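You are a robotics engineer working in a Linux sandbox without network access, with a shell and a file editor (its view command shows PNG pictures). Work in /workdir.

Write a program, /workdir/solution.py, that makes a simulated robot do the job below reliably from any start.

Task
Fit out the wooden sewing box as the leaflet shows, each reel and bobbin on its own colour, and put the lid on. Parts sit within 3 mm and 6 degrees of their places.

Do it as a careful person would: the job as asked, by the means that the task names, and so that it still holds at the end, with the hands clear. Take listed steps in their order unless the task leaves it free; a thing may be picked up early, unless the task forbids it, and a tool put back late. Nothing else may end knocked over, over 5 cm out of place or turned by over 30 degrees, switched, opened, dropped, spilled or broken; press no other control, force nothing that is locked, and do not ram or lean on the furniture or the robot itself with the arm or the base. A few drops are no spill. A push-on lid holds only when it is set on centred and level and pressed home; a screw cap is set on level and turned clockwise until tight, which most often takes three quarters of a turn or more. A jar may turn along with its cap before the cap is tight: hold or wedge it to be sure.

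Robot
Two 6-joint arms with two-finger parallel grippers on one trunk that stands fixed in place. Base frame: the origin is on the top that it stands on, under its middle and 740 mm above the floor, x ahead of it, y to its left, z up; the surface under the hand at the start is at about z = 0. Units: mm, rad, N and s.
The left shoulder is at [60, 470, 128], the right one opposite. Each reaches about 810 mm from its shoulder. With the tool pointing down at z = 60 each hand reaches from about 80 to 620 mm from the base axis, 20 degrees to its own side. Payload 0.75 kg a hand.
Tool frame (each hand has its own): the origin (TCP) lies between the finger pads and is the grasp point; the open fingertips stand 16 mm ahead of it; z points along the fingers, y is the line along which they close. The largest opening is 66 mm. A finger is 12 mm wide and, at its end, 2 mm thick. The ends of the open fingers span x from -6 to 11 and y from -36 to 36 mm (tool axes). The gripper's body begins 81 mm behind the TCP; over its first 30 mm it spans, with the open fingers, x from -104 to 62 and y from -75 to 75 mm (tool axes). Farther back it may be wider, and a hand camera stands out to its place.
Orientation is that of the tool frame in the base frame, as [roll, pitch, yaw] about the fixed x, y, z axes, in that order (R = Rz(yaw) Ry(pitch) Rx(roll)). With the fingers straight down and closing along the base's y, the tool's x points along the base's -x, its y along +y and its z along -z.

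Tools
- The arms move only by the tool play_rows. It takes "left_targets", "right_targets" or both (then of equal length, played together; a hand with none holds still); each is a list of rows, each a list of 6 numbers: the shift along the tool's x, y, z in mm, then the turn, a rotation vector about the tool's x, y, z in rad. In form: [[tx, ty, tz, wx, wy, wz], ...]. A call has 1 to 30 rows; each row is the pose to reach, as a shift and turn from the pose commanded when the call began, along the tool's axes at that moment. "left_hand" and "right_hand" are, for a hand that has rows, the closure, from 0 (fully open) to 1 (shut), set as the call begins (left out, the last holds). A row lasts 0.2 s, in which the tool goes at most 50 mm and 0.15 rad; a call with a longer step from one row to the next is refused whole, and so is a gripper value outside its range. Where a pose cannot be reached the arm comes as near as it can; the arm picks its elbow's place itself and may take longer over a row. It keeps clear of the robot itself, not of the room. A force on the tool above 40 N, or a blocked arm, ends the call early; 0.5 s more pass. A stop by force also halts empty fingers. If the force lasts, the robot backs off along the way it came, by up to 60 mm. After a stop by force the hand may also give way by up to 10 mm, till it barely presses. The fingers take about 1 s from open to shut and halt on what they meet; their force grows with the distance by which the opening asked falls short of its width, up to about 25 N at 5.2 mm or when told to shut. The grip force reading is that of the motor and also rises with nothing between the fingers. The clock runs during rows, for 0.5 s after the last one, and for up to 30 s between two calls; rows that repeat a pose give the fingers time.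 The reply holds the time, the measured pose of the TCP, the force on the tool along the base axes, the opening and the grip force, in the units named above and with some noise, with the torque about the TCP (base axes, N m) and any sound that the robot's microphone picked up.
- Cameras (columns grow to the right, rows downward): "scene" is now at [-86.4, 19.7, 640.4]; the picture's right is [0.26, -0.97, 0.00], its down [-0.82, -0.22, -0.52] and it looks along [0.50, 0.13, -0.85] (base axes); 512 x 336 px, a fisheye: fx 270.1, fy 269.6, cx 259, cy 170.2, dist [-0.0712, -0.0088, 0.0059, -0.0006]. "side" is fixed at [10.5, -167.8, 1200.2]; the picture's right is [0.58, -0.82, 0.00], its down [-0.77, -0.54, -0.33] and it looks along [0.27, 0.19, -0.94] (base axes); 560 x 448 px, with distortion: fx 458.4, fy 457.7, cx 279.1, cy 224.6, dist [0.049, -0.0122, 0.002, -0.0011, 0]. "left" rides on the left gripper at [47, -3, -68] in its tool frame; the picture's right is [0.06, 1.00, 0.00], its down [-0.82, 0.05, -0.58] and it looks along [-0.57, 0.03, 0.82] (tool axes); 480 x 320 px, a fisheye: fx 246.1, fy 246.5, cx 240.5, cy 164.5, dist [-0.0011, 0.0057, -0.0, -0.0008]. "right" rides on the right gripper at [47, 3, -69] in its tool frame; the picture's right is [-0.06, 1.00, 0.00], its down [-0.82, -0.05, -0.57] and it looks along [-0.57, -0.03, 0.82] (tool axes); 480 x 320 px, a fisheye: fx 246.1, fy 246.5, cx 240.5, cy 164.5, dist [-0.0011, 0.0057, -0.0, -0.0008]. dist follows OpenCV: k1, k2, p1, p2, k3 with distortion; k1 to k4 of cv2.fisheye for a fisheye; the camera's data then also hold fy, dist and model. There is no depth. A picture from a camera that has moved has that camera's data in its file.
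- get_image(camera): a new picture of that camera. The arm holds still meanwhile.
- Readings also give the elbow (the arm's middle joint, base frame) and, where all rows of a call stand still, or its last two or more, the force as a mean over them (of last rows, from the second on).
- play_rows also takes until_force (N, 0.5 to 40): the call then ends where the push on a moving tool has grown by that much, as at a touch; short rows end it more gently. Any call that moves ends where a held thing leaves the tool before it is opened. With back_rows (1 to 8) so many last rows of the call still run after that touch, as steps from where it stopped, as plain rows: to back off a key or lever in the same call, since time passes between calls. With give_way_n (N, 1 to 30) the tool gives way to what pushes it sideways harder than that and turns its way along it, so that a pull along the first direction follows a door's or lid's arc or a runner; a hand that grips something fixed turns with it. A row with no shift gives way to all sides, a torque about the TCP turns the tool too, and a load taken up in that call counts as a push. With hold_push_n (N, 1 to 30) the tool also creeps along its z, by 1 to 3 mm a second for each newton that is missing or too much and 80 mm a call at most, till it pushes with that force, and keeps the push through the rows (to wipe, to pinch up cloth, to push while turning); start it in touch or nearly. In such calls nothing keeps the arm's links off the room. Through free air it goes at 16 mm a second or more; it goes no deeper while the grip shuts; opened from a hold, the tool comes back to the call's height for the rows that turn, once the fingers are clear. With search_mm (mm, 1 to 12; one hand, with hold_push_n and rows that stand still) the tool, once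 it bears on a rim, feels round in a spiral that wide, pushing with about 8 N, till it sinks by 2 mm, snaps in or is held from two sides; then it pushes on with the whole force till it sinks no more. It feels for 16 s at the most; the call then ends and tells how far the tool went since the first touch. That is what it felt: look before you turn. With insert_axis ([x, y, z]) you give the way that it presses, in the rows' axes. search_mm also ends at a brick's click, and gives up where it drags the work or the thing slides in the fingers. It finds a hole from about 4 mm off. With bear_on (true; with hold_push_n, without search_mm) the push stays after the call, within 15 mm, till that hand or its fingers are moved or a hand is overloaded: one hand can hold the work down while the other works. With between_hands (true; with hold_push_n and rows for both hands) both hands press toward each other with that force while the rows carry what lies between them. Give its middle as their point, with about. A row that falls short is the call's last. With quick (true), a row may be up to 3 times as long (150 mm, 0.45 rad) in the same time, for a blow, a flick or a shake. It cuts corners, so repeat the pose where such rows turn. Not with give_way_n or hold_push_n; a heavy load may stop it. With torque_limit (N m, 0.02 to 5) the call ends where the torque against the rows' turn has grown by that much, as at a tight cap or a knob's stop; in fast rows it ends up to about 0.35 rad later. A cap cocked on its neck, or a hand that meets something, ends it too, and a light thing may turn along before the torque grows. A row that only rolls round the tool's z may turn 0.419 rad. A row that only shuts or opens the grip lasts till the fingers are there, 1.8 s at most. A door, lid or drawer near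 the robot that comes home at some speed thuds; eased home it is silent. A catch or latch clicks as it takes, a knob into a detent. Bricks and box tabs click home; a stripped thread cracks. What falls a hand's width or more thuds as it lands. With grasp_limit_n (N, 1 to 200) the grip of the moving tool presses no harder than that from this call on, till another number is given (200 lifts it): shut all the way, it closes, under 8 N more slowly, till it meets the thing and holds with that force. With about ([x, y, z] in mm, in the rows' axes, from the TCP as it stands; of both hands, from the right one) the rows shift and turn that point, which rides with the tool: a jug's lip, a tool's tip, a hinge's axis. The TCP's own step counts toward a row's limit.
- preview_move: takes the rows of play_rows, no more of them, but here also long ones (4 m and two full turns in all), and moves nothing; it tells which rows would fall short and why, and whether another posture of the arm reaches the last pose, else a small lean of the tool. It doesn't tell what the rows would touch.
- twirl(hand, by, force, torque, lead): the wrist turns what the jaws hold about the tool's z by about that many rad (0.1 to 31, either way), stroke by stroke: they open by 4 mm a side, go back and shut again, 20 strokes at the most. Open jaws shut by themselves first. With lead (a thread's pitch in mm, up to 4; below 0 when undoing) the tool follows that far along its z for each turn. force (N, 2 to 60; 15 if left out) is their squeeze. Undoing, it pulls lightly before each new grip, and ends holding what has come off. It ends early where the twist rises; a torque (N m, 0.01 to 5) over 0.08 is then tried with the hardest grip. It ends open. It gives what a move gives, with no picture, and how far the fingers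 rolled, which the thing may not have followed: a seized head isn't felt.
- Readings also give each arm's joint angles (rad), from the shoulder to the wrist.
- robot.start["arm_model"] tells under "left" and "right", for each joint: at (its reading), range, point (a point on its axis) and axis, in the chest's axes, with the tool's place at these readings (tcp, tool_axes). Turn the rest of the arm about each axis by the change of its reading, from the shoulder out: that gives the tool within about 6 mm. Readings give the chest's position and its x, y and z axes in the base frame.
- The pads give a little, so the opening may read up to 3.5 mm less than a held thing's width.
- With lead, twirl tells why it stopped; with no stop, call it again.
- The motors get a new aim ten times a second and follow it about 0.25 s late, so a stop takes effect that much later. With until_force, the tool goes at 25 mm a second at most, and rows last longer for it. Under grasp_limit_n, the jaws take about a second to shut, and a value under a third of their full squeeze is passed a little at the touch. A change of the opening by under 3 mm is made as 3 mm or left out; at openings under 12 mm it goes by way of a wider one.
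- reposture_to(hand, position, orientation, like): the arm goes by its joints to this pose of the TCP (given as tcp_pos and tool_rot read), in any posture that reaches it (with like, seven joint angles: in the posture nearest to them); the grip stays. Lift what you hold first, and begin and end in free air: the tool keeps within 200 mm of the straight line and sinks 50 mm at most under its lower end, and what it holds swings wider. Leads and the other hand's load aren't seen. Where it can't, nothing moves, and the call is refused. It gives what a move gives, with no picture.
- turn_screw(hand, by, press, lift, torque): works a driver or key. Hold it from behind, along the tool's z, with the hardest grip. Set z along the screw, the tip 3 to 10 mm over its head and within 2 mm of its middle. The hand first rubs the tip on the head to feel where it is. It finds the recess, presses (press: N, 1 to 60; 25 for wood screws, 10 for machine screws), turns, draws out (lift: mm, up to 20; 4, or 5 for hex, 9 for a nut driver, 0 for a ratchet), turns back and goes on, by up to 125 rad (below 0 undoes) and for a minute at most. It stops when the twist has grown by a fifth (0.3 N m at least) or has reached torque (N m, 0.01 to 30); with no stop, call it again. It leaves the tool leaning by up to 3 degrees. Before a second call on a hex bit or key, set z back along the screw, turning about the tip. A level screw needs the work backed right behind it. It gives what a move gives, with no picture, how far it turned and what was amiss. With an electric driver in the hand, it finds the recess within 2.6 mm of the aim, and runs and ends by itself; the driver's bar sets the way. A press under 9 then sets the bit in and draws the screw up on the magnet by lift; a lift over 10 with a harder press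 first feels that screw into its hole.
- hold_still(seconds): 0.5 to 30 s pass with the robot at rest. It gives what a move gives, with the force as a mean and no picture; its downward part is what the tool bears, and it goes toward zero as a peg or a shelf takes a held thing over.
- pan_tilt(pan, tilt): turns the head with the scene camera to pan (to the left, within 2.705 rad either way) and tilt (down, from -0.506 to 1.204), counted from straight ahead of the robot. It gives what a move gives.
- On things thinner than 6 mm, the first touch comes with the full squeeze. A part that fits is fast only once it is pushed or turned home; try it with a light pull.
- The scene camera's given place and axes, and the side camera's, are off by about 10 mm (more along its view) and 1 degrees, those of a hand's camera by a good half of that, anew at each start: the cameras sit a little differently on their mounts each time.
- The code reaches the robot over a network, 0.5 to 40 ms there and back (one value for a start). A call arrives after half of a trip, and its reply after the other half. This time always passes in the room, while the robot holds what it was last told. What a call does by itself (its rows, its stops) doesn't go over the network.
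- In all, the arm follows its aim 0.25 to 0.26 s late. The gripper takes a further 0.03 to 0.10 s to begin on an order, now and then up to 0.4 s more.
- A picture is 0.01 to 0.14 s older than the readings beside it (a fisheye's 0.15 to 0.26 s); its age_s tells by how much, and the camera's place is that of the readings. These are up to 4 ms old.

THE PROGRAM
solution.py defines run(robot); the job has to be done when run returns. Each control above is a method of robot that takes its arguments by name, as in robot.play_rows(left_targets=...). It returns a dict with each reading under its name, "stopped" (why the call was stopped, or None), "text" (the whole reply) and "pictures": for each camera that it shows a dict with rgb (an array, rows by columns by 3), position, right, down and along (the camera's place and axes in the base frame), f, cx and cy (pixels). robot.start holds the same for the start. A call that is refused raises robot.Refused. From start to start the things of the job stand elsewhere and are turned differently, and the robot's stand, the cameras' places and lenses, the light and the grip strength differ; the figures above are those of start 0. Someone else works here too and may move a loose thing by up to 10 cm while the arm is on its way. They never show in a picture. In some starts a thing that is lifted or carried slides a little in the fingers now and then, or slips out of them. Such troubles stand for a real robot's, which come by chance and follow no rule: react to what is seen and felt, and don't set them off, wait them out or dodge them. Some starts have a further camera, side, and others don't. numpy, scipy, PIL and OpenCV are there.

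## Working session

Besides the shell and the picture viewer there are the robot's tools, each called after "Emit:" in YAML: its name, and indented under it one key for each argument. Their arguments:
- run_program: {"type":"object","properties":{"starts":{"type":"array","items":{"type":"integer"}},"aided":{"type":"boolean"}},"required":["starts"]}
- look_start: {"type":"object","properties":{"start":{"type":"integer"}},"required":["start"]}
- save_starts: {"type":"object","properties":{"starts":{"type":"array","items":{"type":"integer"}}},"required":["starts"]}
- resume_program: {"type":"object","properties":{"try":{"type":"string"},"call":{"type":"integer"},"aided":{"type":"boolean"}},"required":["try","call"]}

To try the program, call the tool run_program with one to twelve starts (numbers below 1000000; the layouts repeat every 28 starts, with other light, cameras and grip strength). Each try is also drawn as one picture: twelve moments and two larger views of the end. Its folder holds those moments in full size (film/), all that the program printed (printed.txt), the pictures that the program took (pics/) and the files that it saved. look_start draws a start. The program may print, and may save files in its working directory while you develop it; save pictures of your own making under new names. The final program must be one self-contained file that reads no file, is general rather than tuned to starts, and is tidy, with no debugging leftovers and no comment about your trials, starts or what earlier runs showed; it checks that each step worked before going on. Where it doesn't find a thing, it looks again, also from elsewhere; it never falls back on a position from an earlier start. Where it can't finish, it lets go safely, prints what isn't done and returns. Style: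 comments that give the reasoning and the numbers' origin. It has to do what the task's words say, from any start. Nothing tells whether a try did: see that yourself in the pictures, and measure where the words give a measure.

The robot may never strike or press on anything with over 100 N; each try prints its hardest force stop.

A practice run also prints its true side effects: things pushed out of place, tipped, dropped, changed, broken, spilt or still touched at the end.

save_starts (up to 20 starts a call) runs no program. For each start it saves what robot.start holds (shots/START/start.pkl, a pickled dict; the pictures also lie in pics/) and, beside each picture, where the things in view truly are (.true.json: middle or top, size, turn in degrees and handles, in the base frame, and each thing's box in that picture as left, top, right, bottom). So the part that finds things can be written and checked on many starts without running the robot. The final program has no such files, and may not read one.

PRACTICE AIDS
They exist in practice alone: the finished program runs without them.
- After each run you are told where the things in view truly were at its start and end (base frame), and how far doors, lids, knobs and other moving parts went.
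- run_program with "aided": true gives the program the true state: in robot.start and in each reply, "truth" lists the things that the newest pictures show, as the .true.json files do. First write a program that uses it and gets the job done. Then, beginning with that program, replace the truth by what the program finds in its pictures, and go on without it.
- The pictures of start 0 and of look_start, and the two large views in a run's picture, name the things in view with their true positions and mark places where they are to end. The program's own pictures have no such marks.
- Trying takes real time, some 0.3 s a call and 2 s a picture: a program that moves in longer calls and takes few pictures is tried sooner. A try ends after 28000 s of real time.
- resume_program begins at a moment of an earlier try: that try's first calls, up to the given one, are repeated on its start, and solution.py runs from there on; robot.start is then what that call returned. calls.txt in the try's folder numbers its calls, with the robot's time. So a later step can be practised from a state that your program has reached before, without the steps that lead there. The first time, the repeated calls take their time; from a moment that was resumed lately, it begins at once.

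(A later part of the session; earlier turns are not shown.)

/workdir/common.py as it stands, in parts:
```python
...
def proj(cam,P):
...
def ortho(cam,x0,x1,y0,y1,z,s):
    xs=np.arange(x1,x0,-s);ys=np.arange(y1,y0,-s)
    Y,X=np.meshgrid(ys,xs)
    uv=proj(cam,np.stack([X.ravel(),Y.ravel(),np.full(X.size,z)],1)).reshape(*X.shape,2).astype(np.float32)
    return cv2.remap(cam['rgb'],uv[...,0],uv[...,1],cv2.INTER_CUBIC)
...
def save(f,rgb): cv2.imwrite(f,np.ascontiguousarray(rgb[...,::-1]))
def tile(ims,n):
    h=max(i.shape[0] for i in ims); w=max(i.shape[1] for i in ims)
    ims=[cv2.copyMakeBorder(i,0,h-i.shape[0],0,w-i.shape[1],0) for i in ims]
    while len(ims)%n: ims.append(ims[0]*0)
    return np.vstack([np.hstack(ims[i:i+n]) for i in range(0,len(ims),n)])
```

```bash
cd /workdir; ls runs; d=$(ls -d runs/*_start0 | tail -1); head -22 $d/printed.txt; grep real $d/printed.txt; tail -30 $d/printed.txt
```

```text
002_start1
004_start0
005_start0
left go [238  85 200] err [ 0.5  4.5 -2.7] [ 0.9 -0.3  0. ] F [-3.5, 8.7, -3.7] w 65.9 None t 3.3 []
   still 0.5 err [ 0.   4.  -2.6] [ 0.89 -0.29  0.04] F [-2.2, 6.8, -1.8] [1.14, 0.218, 0.0, 1.389, -0.01, 1.546, 1.14] t 4.4
   still 0.5 err [ 0.1  3.7 -2.6] [ 0.89 -0.4   0.04] F [-2.6, 6.2, -0.7] [1.14, 0.218, 0.0, 1.388, -0.01, 1.546, 1.14] t 5.4
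   still 1 err [ 0.2  3.4 -2.4] [ 0.78 -0.4   0.04] F [-1.7, 4.6, -1.2] [1.14, 0.218, 0.0, 1.388, -0.012, 1.546, 1.14] t 6.9
   still 1 err [ 0.3  3.2 -2.4] [ 0.78 -0.4   0.04] F [-2.4, 4.3, -0.7] [1.14, 0.22, 0.0, 1.386, -0.012, 1.545, 1.14] t 8.4
   still 2 err [ 0.2  2.7 -2.3] [ 0.66 -0.4   0.04] F [-1.4, 3.4, -0.5] [1.14, 0.22, 0.0, 1.386, -0.012, 1.545, 1.14] t 10.9
   still 4 err [ 0.3  2.3 -2.4] [ 0.66 -0.52  0.04] F [-0.8, 2.9, -0.2] [1.14, 0.222, 0.0, 1.384, -0.012, 1.545, 1.14] t 15.5
   still 8 err [ 0.5  1.8 -2.7] [ 0.66 -0.52 -0.09] F [-0.6, 2.9, 0.1] [1.141, 0.223, 0.0, 1.382, -0.012, 1.545, 1.14] t 24.0
   still 16 err [ 0.6  1.5 -3.7] [ 0.84 -0.46 -0.09] F [-0.6, 0.9, 0.1] [1.141, 0.225, 0.0, 1.382, -0.012, 1.543, 1.14] t 40.5
real 14.646538257598877
left go [238  85 200] err [ 0.6  1.7 -3.6] [ 0.9 -0.4  0.1] F [-2.5, 5.5, -2.3] w 65.9 None t 42.8 []
left go [262.7  57.4 129.3] err [0.8 0.8 3. ] [ 0.5 -0.7  0.1] F [0.9, -2.6, 3.9] w 65.9 None t 44.1 []
   still 3 err [0.4 1.3 2. ] [ 0.67 -0.59 -0.02] F [0.8, -0.1, 2.3] [1.161, 0.316, 0.0, 1.477, -0.119, 1.272, 0.094] t 47.7
left go [312.3  97.8 201.6] err [-1.3  2.  -1.9] [ 0.8 -0.4 -0.4] F [-7.0, 9.5, -5.4] w 65.9 None t 49.0 []
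   still 3 err [-0.9  1.6 -1.5] [ 0.69 -0.51 -0.35] F [-4.8, 7.1, -3.6] [1.019, 0.469, 0.0, 1.016, -0.103, 1.862, 0.208] t 52.5
left go [294.9  25.3 215. ] err [-1.4  2.5 -3.4] [ 1.1 -0.1 -0.1] F [-5.3, 11.6, -4.3] w 65.9 None t 53.9 []
   still 3 err [-1.3  1.7 -3. ] [ 1.07 -0.25 -0.06] F [-3.8, 8.8, -3.4] [1.133, 0.534, 0.0, 0.855, -0.119, 1.745, 0.661] t 57.4
left go [179.6 128.6 181.9] err [ 2.3  0.  -9.5] [ 1.9 -0.4  0. ] F [3.0, -8.0, 1.7] w 65.9 None t 59.2 []
   still 3 err [ 2.   0.3 -9.8] [ 1.9  -0.4   0.04] F [3.4, -6.0, 1.7] [1.208, 0.045, 0.0, 1.703, 0.038, 1.424, 1.077] t 62.7
left go [153.1  39.9 195.4] err [ 1.5  2.  -3.6] [ 0.8 -0.7 -0.3] F [-2.8, 9.5, -4.3] w 65.9 None t 64.0 []
   still 3 err [ 1.5  1.2 -3.1] [ 0.66 -0.72 -0.36] F [-1.2, 8.3, -3.2] [1.262, 0.319, 0.0, 1.274, 0.204, 1.616, 1.456] t 67.5
left go [217.1 144.7 228. ] err [  2.1  -6.7 -10.1] [ 1.5 -0.3 -0.4] F [3.9, -7.4, 2.4] w 65.9 None t 69.1 []
real 14.646538257598877
real 84.79090189933777
real 156.15592527389526
left go [201. 110. 120.] err [  0.    2.5 -10.1] [ 2.1 -0.1  0. ] F [0.8, -3.3, -1.0] w 65.9 None t 328.8 []
   still 3 err [ 0.2  2.5 -9.7] [ 1.98 -0.11  0.04] F [1.2, -3.9, -0.7] [1.203, 0.169, 0.0, 1.756, -0.014, 1.25, 1.206] t 332.3
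left go [202. 110. 120.] err [-0.6  2.7 -9.6] [ 2.  -0.1  0. ] F [1.0, -2.6, -1.0] w 65.9 None t 333.2 []
   still 3 err [-0.4  2.6 -9.2] [ 1.92 -0.23  0.04] F [1.2, -2.0, -0.9] [1.201, 0.168, 0.0, 1.756, -0.014, 1.248, 1.206] t 336.8
left go [201. 110. 120.] err [ 0.9  2.5 -9.2] [ 1.8 -0.2  0.1] F [1.0, -2.4, -0.2] w 65.9 None t 337.7 []
   still 3 err [ 1.   2.4 -8.8] [ 1.81 -0.23  0.09] F [1.0, -2.0, -0.9] [1.201, 0.166, 0.0, 1.756, -0.016, 1.248, 1.206] t 341.2
left go [200. 110. 120.] err [ 1.9  2.5 -8.8] [ 1.8 -0.2  0. ] F [2.8, -4.3, 0.2] w 65.9 None t 342.2 []
   still 3 err [ 1.6  2.6 -8.8] [ 1.7  -0.29 -0.03] F [2.0, -3.9, -0.2] [1.201, 0.166, 0.0, 1.756, -0.016, 1.248, 1.206] t 345.7
left go [200. 111. 120.] err [ 1.5  1.7 -8.7] [ 1.7 -0.3 -0. ] F [1.0, -3.5, -0.1] w 65.9 None t 346.7 []
   still 3 err [ 1.2  1.8 -8.4] [ 1.7  -0.29 -0.03] F [1.1, -2.5, -0.1] [1.203, 0.164, 0.0, 1.758, -0.016, 1.246, 1.206] t 350.2
left go [200. 112. 120.] err [ 1.2  0.9 -8.4] [ 1.7 -0.3 -0. ] F [3.2, -5.8, 0.7] w 65.9 None t 351.1 []
   still 3 err [ 0.9  1.2 -8.5] [ 1.7  -0.29 -0.03] F [1.8, -4.7, 0.5] [1.203, 0.162, 0.0, 1.761, -0.016, 1.246, 1.206] t 354.6
left go [200. 111. 120.] err [ 0.9  2.2 -8.5] [ 1.7 -0.3 -0. ] F [-0.2, -1.4, -1.1] w 65.9 None t 355.6 []
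   still 3 err [ 0.9  2.  -8.1] [ 1.58 -0.29 -0.03] F [1.1, -1.2, -0.9] [1.203, 0.161, 0.0, 1.759, -0.016, 1.246, 1.206] t 359.1
left go [200. 110. 120.] err [ 1.   3.2 -8. ] [ 1.6 -0.3 -0. ] F [-0.7, 1.5, -1.0] w 65.9 None t 360.1 []
   still 3 err [ 1.1  2.7 -7.5] [ 1.52 -0.4   0.04] F [0.5, 0.1, -0.2] [1.203, 0.161, 0.0, 1.758, -0.016, 1.246, 1.206] t 363.6
left go [200. 110. 125.] err [  0.6   3.7 -11.3] [ 1.9 -0.2  0. ] F [-1.8, 3.5, -3.3] w 65.9 None t 364.5 []
   still 3 err [ 0.7  2.9 -9.9] [ 1.81 -0.29 -0.09] F [-0.5, 1.8, -2.8] [1.203, 0.159, 0.0, 1.751, -0.016, 1.258, 1.206] t 368.1
left go [200. 110. 120.] err [ 1.6  1.2 -4.9] [ 1.2 -0.5 -0. ] F [1.2, -4.7, 2.2] w 65.9 None t 369.0 []
   still 3 err [ 1.4  1.7 -5.4] [ 1.29 -0.4  -0.09] F [1.4, -3.3, 1.5] [1.203, 0.159, 0.0, 1.754, -0.016, 1.248, 1.206] t 372.5
left go [200. 110. 115.] err [ 2.   0.2 -1.9] [ 0.8 -0.6 -0.1] F [2.2, -2.5, 2.0] w 65.9 None t 373.5 []
   still 3 err [ 1.8  0.7 -2.6] [ 0.89 -0.57 -0.09] F [1.3, -2.3, 1.5] [1.203, 0.159, 0.0, 1.761, -0.016, 1.232, 1.206] t 377.0
left go [210. 110. 115.] err [-1.   3.7 -2.9] [ 0.9 -0.6 -0. ] F [-3.2, 5.1, -0.6] w 65.9 None t 378.0 []
   still 3 err [-0.5  3.  -2.8] [ 0.78 -0.57 -0.02] F [-1.7, 4.0, -0.4] [1.182, 0.161, 0.0, 1.759, -0.016, 1.23, 1.187] t 381.5
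left go [200. 110. 115.] err [ 2.6  1.9 -4.4] [ 1.  -0.6  0. ] F [1.5, -3.8, 2.1] w 65.9 None t 382.4 []
   still 3 err [ 2.2  2.2 -4.9] [ 1.12 -0.52 -0.02] F [1.1, -2.6, 1.2] [1.201, 0.161, 0.0, 1.766, -0.016, 1.229, 1.204] t 385.9
left go [200. 120. 115.] err [  0.7  -0.1 -11.8] [ 2.1 -0.1 -0. ] F [2.5, -8.0, 0.1] w 65.9 None t 386.9 []
   still 3 err [  0.7   0.5 -11.7] [ 2.1  -0.12 -0.02] F [2.2, -7.1, -1.2] [1.196, 0.155, 0.0, 1.799, -0.016, 1.222, 1.203] t 390.4
left go [200. 110. 115.] err [ 2.   4.1 -5.4] [ 1.1 -0.5  0. ] F [-1.8, 6.2, -1.7] w 65.9 None t 391.4 []
   still 3 err [ 2.   2.8 -4.3] [ 0.89 -0.57  0.04] F [-1.2, 5.0, -1.3] [1.201, 0.155, 0.0, 1.772, -0.016, 1.225, 1.204] t 394.9
```

```bash
cd /workdir; cat >> common.py <<'E'
from scipy.spatial.transform import Rotation as Rot
def rv(v): return Rot.from_rotvec(v).as_matrix()
def logm(R): return Rot.from_matrix(R).as_rotvec()
def rpy(r): return Rot.from_euler('xyz',r).as_matrix()
def camR(c): 
    R=np.stack([c['right'],c['down'],c['along']],1);u,_,v=np.linalg.svd(R);return u@v
def withpose(c,R,p): return dict(c,position=np.array(p),right=R[:,0],down=R[:,1],along=R[:,2])
def big(im,s): return cv2.resize(im,None,fx=s,fy=s,interpolation=cv2.INTER_CUBIC)
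E
cat > tmp/ba0.py <<'E'
import sys;sys.path.insert(0,'/workdir')
from common import *
from scipy.optimize import least_squares
D=pickle.load(open('runs/005_start0/log.pkl','rb'));L=D['log']
Rb=rv([0,0,np.radians(-5)]);pb=np.array([238,85,0.])
def hue_blobs(rgb):
    hsv=cv2.cvtColor(cv2.GaussianBlur(rgb,(0,0),.8),cv2.COLOR_RGB2HSV).astype(int);h,s,v=hsv.transpose(2,0,1)
    M=dict(r=((h<5)|(h>170))&(s>130)&(v>40),y=(h>20)&(h<30)&(s>185)&(v>70),g=(h>45)&(h<85)&(s>90)&(v>25),b=(h>100)&(h<125)&(s>70)&(v>35))
    out={}
    for k,m in M.items():
        cs,_=cv2.findContours(m.astype(np.uint8),cv2.RETR_EXTERNAL,cv2.CHAIN_APPROX_NONE);out[k]=[]
        for c in cs:
            c=cv2.convexHull(c);a=cv2.contourArea(c)
            if a<150 or len(c)<6: continue
            e=cv2.fitEllipse(c)
            if abs(a/(np.pi*e[1][0]*e[1][1]/4)-1)>.05 or c[:,0,0].min()<2 or c[:,0,1].min()<2: continue
            out[k].append(e[0])
    return out
P0=np.array([[-104,46,6],[-66,46,6],[66,46,6],[104,46,6],[-18,64,30],[18,64,30],[-18,28,30],[18,28,30.]]);col='rygbrygb'
obs=[];cams=[]
for l in L:
    c=l['pic'];c=withpose(c,Rb.T@camR(c),Rb.T@(c['position']-pb));B=hue_blobs(c['rgb']);uv=proj(c,P0);o=[]
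    best=(0,)
    for i in range(8):
      for b in B[col[i]]:
        d=np.array(b)-uv[i]
        if np.hypot(*d)>45: continue
        m=[(j,np.array(bb)) for j in range(8) for bb in B[col[j]] if np.hypot(*(bb-uv[j]-d))<13]
        if len(m)>best[0]:best=(len(m),m)
    cams.append(c);obs.append(best[1] if best[0]>=5 else [])
idx=[i for i,o in enumerate(obs) if o];print(len(idx),[len(o) for o in obs])
def cam(i,x): return withpose(cams[i],rv(x[3:])@camR(cams[i]),cams[i]['position']+x[:3])
def res(x):
    P=P0+x[:24].reshape(8,3);r=[]
    for k,i in enumerate(idx):
        y=x[24+6*k:30+6*k];uv=proj(cam(i,y),P)
        r+=[np.concatenate([uv[j]-b for j,b in obs[i]]),y[:3]/10,y[3:]/.08]
    return np.concatenate(r)
s=least_squares(res,np.zeros(24+6*len(idx)),loss='soft_l1',f_scale=.5)
print(np.round(P0+s.x[:24].reshape(8,3),1),np.median(abs(s.fun)))
for k,i in enumerate(idx[::3]): y=s.x[24+18*k:30+18*k];print(i,L[i]['side'],np.round(y[:3],1),np.round(np.degrees(y[3:]),1))
pickle.dump({i:cam(i,s.x[24+6*k:30+6*k]) for k,i in enumerate(idx)},open('tmp/cams0.pkl','wb'))
E
python3 tmp/ba0.py
```

```text
11 [0, 0, 0, 0, 0, 5, 6, 0, 5, 0, 7, 0, 5, 5, 5, 5, 5, 0, 0, 0, 0, 0, 0, 5, 0, 0, 0, 0, 0, 0, 0, 0, 0, 0, 0, 0, 0, 0, 0, 0, 0, 0, 0, 0, 0, 0, 0, 0, 0, 0, 0, 5, 0, 0, 0, 0, 0, 0, 0, 0, 0, 0, 0, 0, 0, 0, 0, 0]
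[[-109.6   48.2    8.7]
 [ -70.7   48.6    6.3]
 [  64.5   47.9    3.1]
 [ 104.5   48.1    1.8]
 [ -21.2   67.    33.8]
 [  16.5   66.9   32.4]
 [ -21.4   29.3   33.5]
 [  16.3   29.3   32.3]] 0.05352605247889386
5 left [ 1.  -0.2 -0. ] [ 0.1 -0.5 -0.2]
10 left [ 0.6 -0.6  0.5] [ 0.  -0.  -0.4]
14 left [-1.5 -0.7 -1. ] [ 0.1 -0.4 -0.3]
23 left [-0.7  1.8  2.7] [-0.5  0.8 -0.6]
```

```bash
cd /workdir; cat > tmp/o.py <<'E'
import sys;sys.path.insert(0,'/workdir')
from common import *
C=pickle.load(open('tmp/cams0.pkl','rb'))
print({i:np.round(c['position']).tolist() for i,c in C.items()})
def grid(im,x0,x1,y0,y1,s,st=20):
    im=im.copy()
    for x in np.arange(np.ceil(x0/st)*st,x1,st):
        r=int((x1-x)/s);cv2.line(im,(0,r),(12,r),(0,255,255),1);cv2.putText(im,str(int(x)),(14,r+4),0,.35,(0,255,255),1)
        for y in np.arange(np.ceil(y0/st)*st,y1,st): cv2.circle(im,(int((y1-y)/s),r),1,(0,255,255),-1)
    for y in np.arange(np.ceil(y0/st)*st,y1,st): cv2.putText(im,str(int(y)),(int((y1-y)/s)-10,12),0,.35,(0,255,255),1)
    return im
b=(-150,150,-105,105)
ims=[grid(ortho(C[i],*b,z,.42),*b,.42) for z in(6,68) for i in(6,10,23)]
save('tmp/a.png',tile(ims,3))
E
python3 tmp/o.py
```

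```text
{5: [-44.0, 28.0, 296.0], 6: [19.0, -34.0, 214.0], 8: [17.0, -62.0, 257.0], 10: [32.0, -77.0, 264.0], 12: [-47.0, -49.0, 210.0], 13: [-10.0, -32.0, 294.0], 14: [0.0, 49.0, 244.0], 15: [-34.0, 20.0, 309.0], 16: [27.0, 23.0, 257.0], 23: [22.0, 42.0, 203.0], 51: [51.0, -111.0, 214.0]}
```

View /workdir/tmp/a.png

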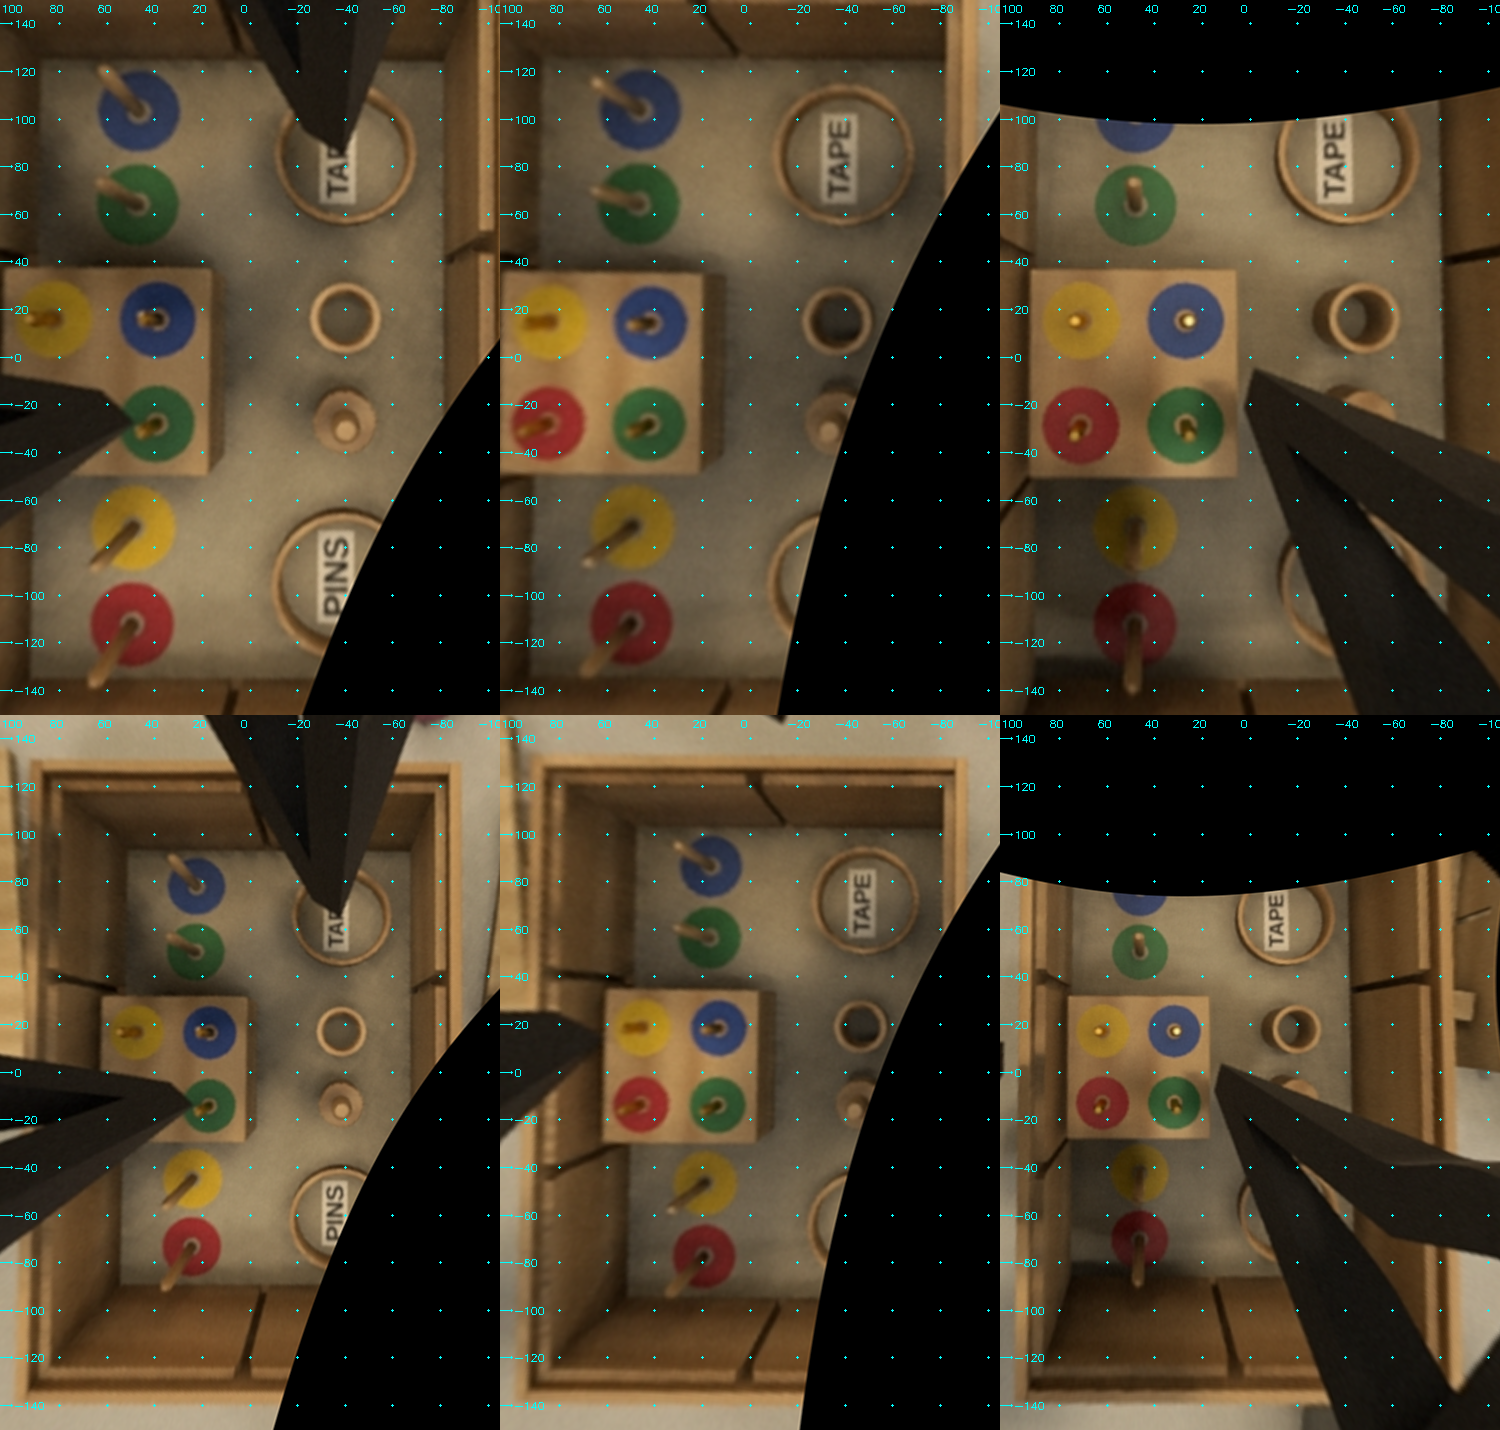

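```bash
mkdir -p /workdir/src; cd /workdir; cat > src/a_geom.py <<'E'
import time

import cv2
import numpy as np
from scipy.optimize import least_squares
from scipy.spatial.transform import Rotation

# ----------------------------------------------------------------------------------------------
# Poses (4 x 4 matrices, mm and rad) and cameras
# ----------------------------------------------------------------------------------------------
UP = np.array([0.0, 0.0, 1.0])
DEG = np.pi / 180
norm = np.linalg.norm


def unit(v):
    return v / np.maximum(norm(v, axis=-1, keepdims=True), 1e-12)


def wrap(angle, period=2 * np.pi):
    return (angle + period / 2) % period - period / 2


def rot(w):
    return cv2.Rodrigues(np.array(w, float))[0]


def rotvec(R):
    return Rotation.from_matrix(R[:3, :3]).as_rotvec()


def pose(p=(0, 0, 0), R=None):
    T = np.eye(4)
    T[:3, 3] = p
    if R is not None:
        T[:3, :3] = R
    return T


def flat_pose(x, y, z=0.0, yaw=0.0):
    return pose((x, y, z), rot((0, 0, yaw)))


def inv(T):
    return pose(-T[:3, :3].T @ T[:3, 3], T[:3, :3].T)


def apply(T, P):
    return np.asarray(P, float) @ T[:3, :3].T + T[:3, 3]


def step(T, d):
    """T shifted by d[:3] and turned by d[3:] about its own origin, along the outer axes."""
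    return pose(T[:3, 3] + d[:3], rot(d[3:]) @ T[:3, :3])


def gap(A, B):
    """The d for which step(B, d) is A."""
    return np.r_[A[:3, 3] - B[:3, 3], rotvec(A[:3, :3] @ B[:3, :3].T)]


def shifted(T, v):
    return pose(T[:3, 3] + v, T[:3, :3])


def raised(T, dz):
    return shifted(T, UP * dz)


def heading(T):
    return np.arctan2(T[1, 0], T[0, 0])


def lean(T):
    return np.arccos(np.clip(T[2, 2], -1, 1))


def skew(v):
    return np.array([[0, -v[2], v[1]], [v[2], 0, -v[0]], [-v[1], v[0], 0]])


class View:
    """One picture of a fisheye camera, with the best knowledge T of where the camera was."""

    def __init__(self, picture):
        self.rgb = np.asarray(picture["rgb"])
        self.h, self.w = self.rgb.shape[:2]
        self.focal = np.array([picture["f"], picture["fy"]], float)
        self.f = self.focal[0]
        self.centre = np.array([picture["cx"], picture["cy"]], float)
        self.dist = np.array(picture["dist"], float)
        u, _, vt = np.linalg.svd(np.stack([picture[k] for k in ("right", "down", "along")], 1))
        self.T = pose(picture["position"], u @ vt)
        self.smooth = cv2.GaussianBlur(self.rgb.astype(np.float32), (0, 0), 0.6)
        # The lens's image circle ends about 1.03 rad off the axis.
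        rows, cols = np.mgrid[:self.h, :self.w]
        self.free = np.hypot(cols - self.centre[0], rows - self.centre[1]) < 1.02 * self.f

    def bend(self, angle):
        a2, k = angle * angle, self.dist
        return 1 + a2 * (k[0] + a2 * (k[1] + a2 * (k[2] + a2 * k[3])))

    def pixels(self, Q):
        """Pixels of points given in the camera's own axes."""
        r = np.maximum(np.hypot(Q[..., 0], Q[..., 1]), 1e-9)
        angle = np.minimum(np.arctan2(r, Q[..., 2]), 1.5)
        return Q[..., :2] * (angle * self.bend(angle) / r)[..., None] * self.focal + self.centre

    def project(self, P):
        return self.pixels(apply(inv(self.T), P))

    def rays(self, uv):
        """Unit rays of pixels, in the camera's own axes."""
        xy = (np.asarray(uv, float) - self.centre) / self.focal
        r = np.maximum(norm(xy, axis=-1), 1e-9)
        angle = r
        for _ in range(6):
            angle = r / self.bend(angle)
        return np.concatenate([xy * (np.sin(angle) / r)[..., None], np.cos(angle)[..., None]], -1)

    def on_level(self, uv, z):
        """Where the rays of pixels meet the level z."""
        d = self.rays(uv) @ self.T[:3, :3].T
        return self.T[:3, 3] + d * ((z - self.T[2, 3]) / np.minimum(d[..., 2:], -1e-3))

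    def sees(self, uv, margin=2):
        """Which pixels lie in the picture and are not hidden by the robot."""
        col, row = np.round(uv[..., 0]).astype(int), np.round(uv[..., 1]).astype(int)
        inside = (col >= margin) & (col < self.w - margin) & (row >= margin) & (row < self.h - margin)
        return inside & self.free[np.clip(row, 0, self.h - 1), np.clip(col, 0, self.w - 1)]

    def sample(self, uv, image=None):
        """Values of the picture at pixels (an array of at most 32000 x 32000 x 2)."""
        image = self.smooth if image is None else image
        uv = uv.astype(np.float32)
        if uv.ndim == 2:
            return self.sample(uv[None], image)[0]
        return cv2.remap(image, uv[..., 0], uv[..., 1], cv2.INTER_LINEAR, borderMode=cv2.BORDER_REPLICATE)


E
cat > src/b_shape.py <<'E'
# ----------------------------------------------------------------------------------------------
# Shapes: things made of blocks and turned parts, which can be ray-cast and have edges
# ----------------------------------------------------------------------------------------------
# Colours of upward faces as the cameras show them where the table top reads TABLE. Only their
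# ratios are used, so that brightness and colour cast drop out.
TABLE = (190, 180, 155)
WOOD = (190, 140, 80)
FELT = (135, 120, 90)
DIM = (60, 38, 15)
PAPER = (200, 185, 155)
BRASS = (170, 120, 30)


class Shape:
    def __init__(self):
        self.blocks, self.segments, self.lines, self.rims = [], [], [], []
        self.fixed = None

    def block(self, x, y, z, colour, shade=0.6, edges=True):
        """A block over the ranges x, y, z; its sides are darker than its top by shade."""
        self.blocks.append([x[0], y[0], z[0], x[1], y[1], z[1], *colour, shade])
        if edges:
            for a in (0, 1):
                for b in (0, 1):
                    self.line((x[0], y[a], z[b]), (x[1], y[a], z[b]))
                    self.line((x[a], y[0], z[b]), (x[a], y[1], z[b]))
                    self.line((x[a], y[b], z[0]), (x[a], y[b], z[1]))
        return self

    def line(self, a, b):
        self.lines.append([*a, *b])

    def turned(self, x, y, profile, colour, shade=0.6, rims=True):
        """The surface that the (radius, z) points sweep about an upright axis through x, y."""
        for a, b in zip(profile, profile[1:]):
            self.segments.append([x, y, *a, *b, *colour, shade])
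        for r, z in profile if rims else ():
            if r > 0 and [x, y, r, z] not in self.rims:
                self.rims.append([x, y, r, z])
        return self

    def cast(self, eye, d):
        """Distance, colour and normal where rays from eye along d first meet the shape."""
        n = len(d)
        best, look, normal = np.full(n, np.inf), np.zeros((n, 4)), np.zeros((n, 3))
        every = np.arange(n)
        d = np.where(np.abs(d) < 1e-9, 1e-9, d)
        if self.blocks:
            B = np.array(self.blocks, float)
            enter, leave = [], []
            for k in range(3):
                a, b = (B[:, k] - eye[k]) / d[:, k:k + 1], (B[:, k + 3] - eye[k]) / d[:, k:k + 1]
                enter.append(np.minimum(a, b))
                leave.append(np.maximum(a, b))
            t = np.maximum(np.maximum(enter[0], enter[1]), enter[2])
            t = np.where((t <= np.minimum(np.minimum(leave[0], leave[1]), leave[2])) & (t > 0), t, np.inf)
            i = t.argmin(1)
            axis = np.stack([e[every, i] for e in enter], 1).argmax(1)
            best, look = t[every, i], B[i, 6:]
            normal[every, axis] = -np.sign(d[every, axis])
        for x, y, segments, middle, reach in self.lathes():
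            o = eye - (x, y, 0)
            to_middle = UP * middle - o
            near = np.flatnonzero(to_middle @ to_middle - (d @ to_middle) ** 2 < reach ** 2)
            if not len(near):
                continue
            e = d[near]
            dd, od, oo = (e[:, :2] ** 2).sum(1)[:, None], (e[:, :2] @ o[:2])[:, None], o[:2] @ o[:2]
            r0, z0, r1, z1 = segments[:, 2:6].T
            level = np.abs(z1 - z0) < 1e-6
            slope = (r1 - r0) / np.where(level, 1, z1 - z0)
            r_eye, dz = r0 + slope * (o[2] - z0), e[:, 2:]
            a, b, c = dd - (slope * dz) ** 2, od - r_eye * slope * dz, oo - r_eye ** 2
            root = np.sqrt(np.maximum(b * b - a * c, 0))
            t = np.full(a.shape, np.inf)
            for sign in (-1, 1):
                s = (-b + sign * root) / np.where(np.abs(a) < 1e-12, 1e-12, a)
                z = o[2] + s * dz
                t = np.where((root > 0) & (s > 0) & (s < t) & ((z - z0) * (z - z1) <= 0) & ~level, s, t)
            s = (z0 - o[2]) / dz
            rr = oo + 2 * s * od + s * s * dd
            t = np.where(level & (s > 0) & ((rr - r0 ** 2) * (rr - r1 ** 2) <= 0), s, t)
            i = t.argmin(1)
            t = t[np.arange(len(near)), i]
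            hit = t < best[near]
            i, t, e, near = i[hit], t[hit], e[hit], near[hit]
            out = unit((o + e * t[:, None])[:, :2])
            m = unit(np.c_[out * (z1 - z0)[i, None], (r0 - r1)[i]])
            best[near], look[near] = t, segments[i, 6:]
            normal[near] = -m * np.sign((m * e).sum(1))[:, None]
        return best, look, normal

    def lathes(self):
        """The turned segments by axis, with a ball round each group to skip rays that miss it."""
        if not hasattr(self, "groups"):
            S, self.groups = np.array(self.segments, float).reshape(-1, 10), []
            for x, y in np.unique(S[:, :2], axis=0):
                G = S[(S[:, 0] == x) & (S[:, 1] == y)]
                z = G[:, [3, 5]]
                reach = np.hypot(G[:, [2, 4]].max(), np.ptp(z) / 2) + 0.1
                self.groups.append((x, y, G, (z.min() + z.max()) / 2, reach))
        return self.groups

    def edges(self, eye, spacing):
        """Points and tangents of all sharp edges, and of the outlines of turned parts from eye."""
        if self.fixed is None:
            self.fixed = {}
        if spacing not in self.fixed:
            P, D = [np.zeros((0, 3))], [np.zeros((0, 3))]
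            for line in np.array(self.lines, float):
                a, b = line[:3], line[3:]
                n = int(norm(b - a) / (1.5 * spacing))
                P.append(a + np.outer((np.arange(n) + 0.5) / max(n, 1), b - a))
                D.append(np.tile(unit(b - a), (n, 1)))
            for x, y, r, z in self.rims:
                n = max(8, int(2 * np.pi * r / spacing))
                c, s = np.cos(np.arange(n) * 2 * np.pi / n), np.sin(np.arange(n) * 2 * np.pi / n)
                P.append(np.c_[x + r * c, y + r * s, np.full(n, z)])
                D.append(np.c_[-s, c, np.zeros(n)])
            self.fixed[spacing] = np.vstack(P), np.vstack(D)
        P, D = [[a] for a in self.fixed[spacing]]
        for x, y, r0, z0, r1, z1, *_ in self.segments:
            if z1 == z0:
                continue
            away, toward = np.hypot(eye[0] - x, eye[1] - y), np.arctan2(eye[1] - y, eye[0] - x)
            cos = (r0 + (r1 - r0) / (z1 - z0) * (eye[2] - z0)) / max(away, 1e-6)
            if abs(cos) >= 1:
                continue
            n = max(1, int(np.hypot(r1 - r0, z1 - z0) / spacing))
            for angle in (toward + np.arccos(cos), toward - np.arccos(cos)):
                c, s = np.cos(angle), np.sin(angle)
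                a, b = np.array([x + r0 * c, y + r0 * s, z0]), np.array([x + r1 * c, y + r1 * s, z1])
                P.append(a + np.outer((np.arange(n) + 0.5) / n, b - a))
                D.append(np.tile(unit(b - a), (n, 1)))
        return np.vstack(P), np.vstack(D)


def cast(scene, eye, d):
    """Distance, shaded colour and index (-1: the table) of what rays meet in [(shape, pose), ...]."""
    best = np.where(d[:, 2] < -1e-3, -eye[2] / np.minimum(d[:, 2], -1e-3), 1e4)
    colour, which = np.tile(np.array(TABLE, float), (len(d), 1)), np.full(len(d), -1)
    for i, (shape, T) in enumerate(scene):
        t, look, normal = shape.cast(apply(inv(T), eye), d @ T[:3, :3])
        hit = t < best
        facing_up = np.clip(normal[hit] @ T[2, :3], 0, 1)[:, None]
        colour[hit] = look[hit, :3] * (look[hit, 3:] + (1 - look[hit, 3:]) * facing_up)
        best[hit], which[hit] = t[hit], i
    return best, colour, which


E
cat > src/c_fit.py <<'E'
# ----------------------------------------------------------------------------------------------
# Fitting a shape's edges to a picture
# ----------------------------------------------------------------------------------------------
# Brightness and two colour differences of log RGB. Shadows change only the first, so it counts less.
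OPPONENT = np.array([[0.2, 0.2, 0.2], [0.9, -0.9, 0.0], [0.45, 0.45, -0.9]]).T


def tone(rgb):
    return np.log(np.asarray(rgb, np.float32) + 12) @ OPPONENT


class Edges:
    """The edges of one thing that a view should show, and the change of colour across each."""

    def __init__(self, view, shape, T, others=(), spacing=2.5, faintest=0.12):
        self.view = view
        eye, to_camera = view.T[:3, 3], inv(view.T) @ T
        P, D = shape.edges(apply(inv(T), eye), spacing)
        Q = apply(to_camera, P)
        uv = view.pixels(Q)
        along = view.pixels(apply(to_camera, P + 0.1 * D)) - uv
        # An edge seen nearly end on (under 0.2 of its full size) has no clear direction.
        keep = view.sees(uv, 3) & (norm(along, axis=1) > 0.02 * view.f / norm(Q, axis=1))
        P, D, Q, uv, across = P[keep], D[keep], Q[keep], uv[keep], unit(along[keep])[:, ::-1] * (1, -1)
        scene = [(shape, T), *others]
        keep = cast(scene, eye, unit(Q) @ view.T[:3, :3].T)[0] > norm(Q, axis=1) - 0.7
        P, D, uv, across = P[keep], D[keep], uv[keep], across[keep]
        sides = np.vstack([uv + k * across for k in (-1.6, -0.4, 0.4, 1.6)])
        colour = tone(cast(scene, eye, view.rays(sides) @ view.T[:3, :3].T)[1]).reshape(4, -1, 3)
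        change = colour[2] - colour[1]
        # Another edge within 1.6 px would pull this one aside.
        crowding = norm(colour[0] - colour[1], axis=1) + norm(colour[3] - colour[2], axis=1)
        keep = (norm(change, axis=1) > faintest) & (crowding < 0.6 * norm(change, axis=1))
        keep &= view.sees(uv + 3 * across) & view.sees(uv - 3 * across)
        self.P, self.D, self.change = P[keep], D[keep], change[keep]

    def __len__(self):
        return len(self.P)

    def where(self, to_camera):
        uv = self.view.pixels(apply(to_camera, self.P))
        along = unit(self.view.pixels(apply(to_camera, self.P + 0.1 * self.D)) - uv)
        return uv, along, along[:, ::-1] * (1, -1)

    def profiles(self, to_camera, reach):
        """How well the picture's change of colour suits each edge, every half pixel across it."""
        uv, along, across = self.where(to_camera)
        s = np.arange(-reach - 1.0, reach + 1.1, 0.5)
        line = uv[:, None] + across[:, None] * s[None, :, None]
        rgb = sum(self.view.sample(line + k * along[:, None]) for k in (-1.0, 0.0, 1.0)) / 3
        slope = rgb[:, 2:] - rgb[:, :-2]
        change = (slope / (rgb[:, 1:-1] + 12)) @ OPPONENT
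        likeness = (unit(change) * unit(self.change)[:, None]).sum(2)
        # The edge lies where the plain values change fastest; the logarithm's peak is off to the dark side.
        strength = norm((slope / (rgb.mean(1, keepdims=True) + 12)) @ OPPONENT, axis=2)
        good = np.clip((likeness - 0.3) / 0.5, 0, 1) * self.view.sees(line[:, 1:-1])
        return s[1:-1], strength, good * np.minimum(1, norm(change, axis=2) / (0.1 * norm(self.change, axis=1))[:, None])

    def measure(self, to_camera, reach):
        """For each edge the plane through the camera in which the picture shows it, and a weight."""
        if not len(self):
            return np.zeros((0, 3)), np.zeros(0)
        s, strength, good = self.profiles(to_camera, reach)
        inner = strength[:, 1:-1]
        peak = (inner >= strength[:, :-2]) & (inner > strength[:, 2:])
        score = peak * good[:, 1:-1] * np.sqrt(inner) * np.exp(-0.5 * (s[1:-1] / reach) ** 2)
        k, i = score.argmax(1) + 1, np.arange(len(self))
        a, b, c = strength[i, k - 1], strength[i, k], strength[i, k + 1]
        offset = s[k] + 0.25 * (a - c) / np.minimum(a - 2 * b + c, -1e-9) * (score.max(1) > 0)
        uv, along, across = self.where(to_camera)
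        uv = uv + across * offset[:, None]
        plane = unit(np.cross(self.view.rays(uv), self.view.rays(uv + along)))
        return plane, (score.max(1) > 0) * good[i, k] ** 2

    def misfit(self, to_camera, plane):
        Q = apply(to_camera, self.P)
        return (plane * Q).sum(1) * self.view.f / norm(Q, axis=1)


E
cat > dev.py <<'E'
import glob,sys
sys.path.insert(0,'/workdir')
for _f in sorted(glob.glob('/workdir/src/[a-y]_*.py')): exec(compile(open(_f).read(),_f,'exec'))
import pickle,json
from common import start,truth,save,tile,big
np.set_printoptions(suppress=True,linewidth=170,precision=2)
def render(view,scene,sub=1):
    r,c=np.mgrid[:view.h*sub,:view.w*sub];uv=(np.stack([c,r],-1).reshape(-1,2)+.5)/sub-.5
    out=[cast(scene,view.T[:3,3],view.rays(u)@view.T[:3,:3].T)[1] for u in np.array_split(uv,10*sub*sub)]
    return np.clip(np.vstack(out),0,255).reshape(view.h*sub,view.w*sub,3).astype(np.uint8)
def dots(im,uv,s,col=(0,255,255),r=1):
    for u in uv: cv2.circle(im,tuple(np.round(((u+.5)*s-.5)*8).astype(int).tolist()),r*8,col,-1,cv2.LINE_AA,3)
    return im
def overlay(view,scene,s=2,im=None,gain=1.2,spacing=2.5):
    im=big(np.clip(view.rgb*gain,0,255).astype(np.uint8),s) if im is None else im
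    for i,(sh,T) in enumerate(scene):
        e=Edges(view,sh,T,scene[:i]+scene[i+1:],spacing);dots(im,view.project(apply(T,e.P)),s)
    return im
E
cat > tmp/boxm.py <<'E'
COL=dict(r=(160,40,35),y=(195,150,25),g=(45,110,50),b=(45,65,130))
G=dict(X=140,Y=96,H=68,wx=135,wy=91,lx=131,ly=87,lz=60,fz=6,sl=2.5,sx=42,sy=0,rx1=107,rx2=67,ry=46,rr=17,rh=5,pr=2.5,ph=38,
 bx=37,by0=10,by1=84,bz=32,ox=19,oy0=28,oy1=66,orr=14,oh=4,qr=2,qh=46,
 ax=-91,ay=-42,ar0=28,ar1=30.5,ah=12,tx=89,ty=-42,tr0=26,tr1=28.5,th=12,nx=19,ny=-42,nr0=10,nr1=12.5,nh=28,hx=-19,hy=-42,hr=12,hh=24,hr2=5,hh2=40)
def box_shape(g):
    globals().update({'_'+k:v for k,v in g.items()});s=Shape()
    s.block((-_wx,_wx),(-_wy,_wy),(0,_fz),FELT,edges=False)
    for k in(-1,1):
        s.block((-_X,_X),sorted((k*_wy,k*_Y)),(0,_H),WOOD,.5);s.block(sorted((k*_wx,k*_X)),(-_wy,_wy),(0,_H),WOOD,.5)
        for x in((-_wx,-_sx-_sl),(-_sx+_sl,_sx-_sl),(_sx+_sl,_wx)): s.block(x,sorted((k*_ly,k*_wy)),(_fz,_lz),WOOD,.5)
        for y in((-_ly,_sy-_sl),(_sy+_sl,_ly)): s.block(sorted((k*_lx,k*_wx)),y,(_fz,_lz),WOOD,.5)
        for x in(-_sx,_sx): s.block((x-_sl+.01,x+_sl-.01),sorted((k*(_ly+.01),k*_wy)),(_fz,_lz-3),DIM,.5,False)
        s.block(sorted((k*(_lx+.01),k*_wx)),(_sy-_sl+.01,_sy+_sl-.01),(_fz,_lz-3),DIM,.5,False)
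    s.block((-_bx,_bx),(_by0,_by1),(_fz,_bz),WOOD,.45)
    for c,x in zip('rygb',(-_rx1,-_rx2,_rx2,_rx1)):
        s.turned(x,_ry,[(_rr,_fz+.2),(_rh,_fz+.2)],COL[c]).turned(x,_ry,[(_pr,_fz),(_pr,_ph),(0,_ph)],WOOD)
    for c,x,y in zip('rygb',(-_ox,_ox,-_ox,_ox),(_oy1,_oy1,_oy0,_oy0)):
        s.turned(x,y,[(_orr,_bz+.2),(_oh,_bz+.2)],COL[c]).turned(x,y,[(_qr,_bz),(_qr,_qh),(0,_qh)],BRASS)
    for x,y,a,b,h in((_ax,_ay,_ar0,_ar1,_ah),(_tx,_ty,_tr0,_tr1,_th),(_nx,_ny,_nr0,_nr1,_nh)):
        s.turned(x,y,[(b,_fz),(b,h),(a,h),(a,_fz)],WOOD,.45)
    s.turned(_hx,_hy,[(_hr,_fz),(_hr,_hh),(_hr2,_hh),(_hr2,_hh2),(0,_hh2)],WOOD,.5)
    return s
def darkmask(v):
    m=(v.smooth.max(2)<52)&(np.ptp(v.smooth,axis=2)<16);m=cv2.morphologyEx(m.astype(np.uint8),cv2.MORPH_OPEN,np.ones((5,5)))
    v.free&=cv2.dilate(m,np.ones((9,9)))==0
def camfit(v,sh,T0,reaches=(10,6,3,2)):
    for reach in reaches:
        e=Edges(v,sh,np.eye(4));pl,w=e.measure(inv(v.T),reach)
        def f(x): return np.r_[e.misfit(inv(step(v.T,x)),pl)*np.sqrt(w),gap(step(v.T,x),T0)/np.r_[[8]*3,[.05]*3]]
        s=least_squares(f,np.zeros(6),loss='cauchy',f_scale=reach/5,x_scale=[1,1,1,.005,.005,.005]);v.T=step(v.T,s.x)
    r=e.misfit(inv(v.T),pl);return len(e),((w>.3)&(abs(r)<1)).mean(),np.median(abs(r[w>.3]))
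def coarse(v,sh):
    e=Edges(v,sh,np.eye(4),spacing=4.);best=[]
    uv,al,ac=e.where(inv(v.T));s,st,good=e.profiles(inv(v.T),36);good=good*np.minimum(st/.1,1);good=cv2.GaussianBlur(good.astype(np.float32),(0,1),3,sigmaY=.01)
    for a in np.arange(-.06,.061,.015):
      for dx in range(-30,31,2):
        d=np.stack([np.full(31,dx),np.arange(-30,31,2)],1)[:,None]+a*(uv-v.centre)[:,::-1]*(1,-1)
        k=np.clip(np.round(((d*ac).sum(2)-s[0])*2).astype(int),0,len(s)-1);sc=good[np.arange(len(uv)),k].mean(1);j=sc.argmax();best.append((sc[j],d[j]))
    d=max(best,key=lambda b:b[0])[1];R=Rotation.align_vectors(v.rays(uv),v.rays(uv+d))[0].as_matrix();v.T=v.T@pose(R=R)
E
cat > tmp/ba1.py <<'E'
exec(open('dev.py').read());exec(open('tmp/boxm.py').read())
L=pickle.load(open('runs/005_start0/log.pkl','rb'))['log'];TB=flat_pose(238,85,0,-5*DEG)
sh=box_shape(G);Ts=[];ims=[]
for i,l in enumerate(L):
    t=time.time();v=View(l['pic']);darkmask(v);v.T=T0=inv(TB)@v.T;coarse(v,sh);r=camfit(v,sh,T0);Ts.append((v.T,r))
    d=gap(TB@v.T,TB@T0)
    if i%4==0:print(i,l['side'],np.round(r,2),d[:3],d[3:]/DEG,round(time.time()-t,1))
    if i in(6,23,30,60): ims.append(overlay(v,[(sh,np.eye(4))],1.7))
save('tmp/a.png',tile(ims,2));pickle.dump(Ts,open('tmp/Ts.pkl','wb'))
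E
python3 tmp/ba1.py
```

```text
0 left [1266.      0.47    0.78] [-6.46 -0.98  7.8 ] [-0.44 -0.67 -0.67] 0.5
4 left [1785.      0.56    0.63] [-3.88  0.46  3.76] [-1.27 -1.53 -0.05] 0.6
8 left [1666.      0.55    0.66] [ 5.43 -1.25  7.47] [-0.59 -0.02  0.27] 0.5
12 left [1628.      0.44    0.65] [-0.84 -0.23  5.94] [-1.32 -0.71  0.23] 0.5
16 left [1774.      0.5     0.63] [-2.4  -3.14  5.58] [-0.28 -0.82 -0.06] 0.5
20 left [1810.      0.54    0.51] [-3.75 -0.22  8.65] [-0.96 -0.68 -0.05] 0.5
24 left [1679.      0.55    0.44] [6.78 4.68 8.86] [-1.46  0.62  0.55] 0.5
28 right [1832.      0.6     0.61] [ 0.99 -2.09  7.48] [-2.82 -1.46  1.14] 0.5
32 right [1709.      0.63    0.49] [0.86 1.61 9.9 ] [-2.66 -2.13  0.65] 0.5
36 right [815.    0.7   0.5] [0.03 3.   8.76] [-3.7  -1.65  1.1 ] 0.3
40 right [1411.      0.61    0.59] [ 1.93 -1.23  8.67] [-3.51 -1.3   1.62] 0.4
44 right [593.     0.62   0.38] [5.1  0.43 3.54] [-2.97 -0.1   4.15] 0.2
48 right [1721.      0.61    0.47] [ 1.32 -2.26  2.9 ] [-1.72 -1.61  1.08] 0.5
52 left [1498.      0.52    0.52] [-4.39  1.09  0.27] [-2.07 -1.62 -0.62] 0.4
56 left [1494.      0.51    0.52] [-4.82  1.77  0.12] [-2.09 -1.69 -0.65] 0.4
60 left [1484.      0.52    0.53] [-4.47  1.34  0.08] [-1.98 -1.64 -0.62] 0.4
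64 left [1467.      0.52    0.52] [-4.68  1.75  0.05] [-2.04 -1.69 -0.61] 0.4
```

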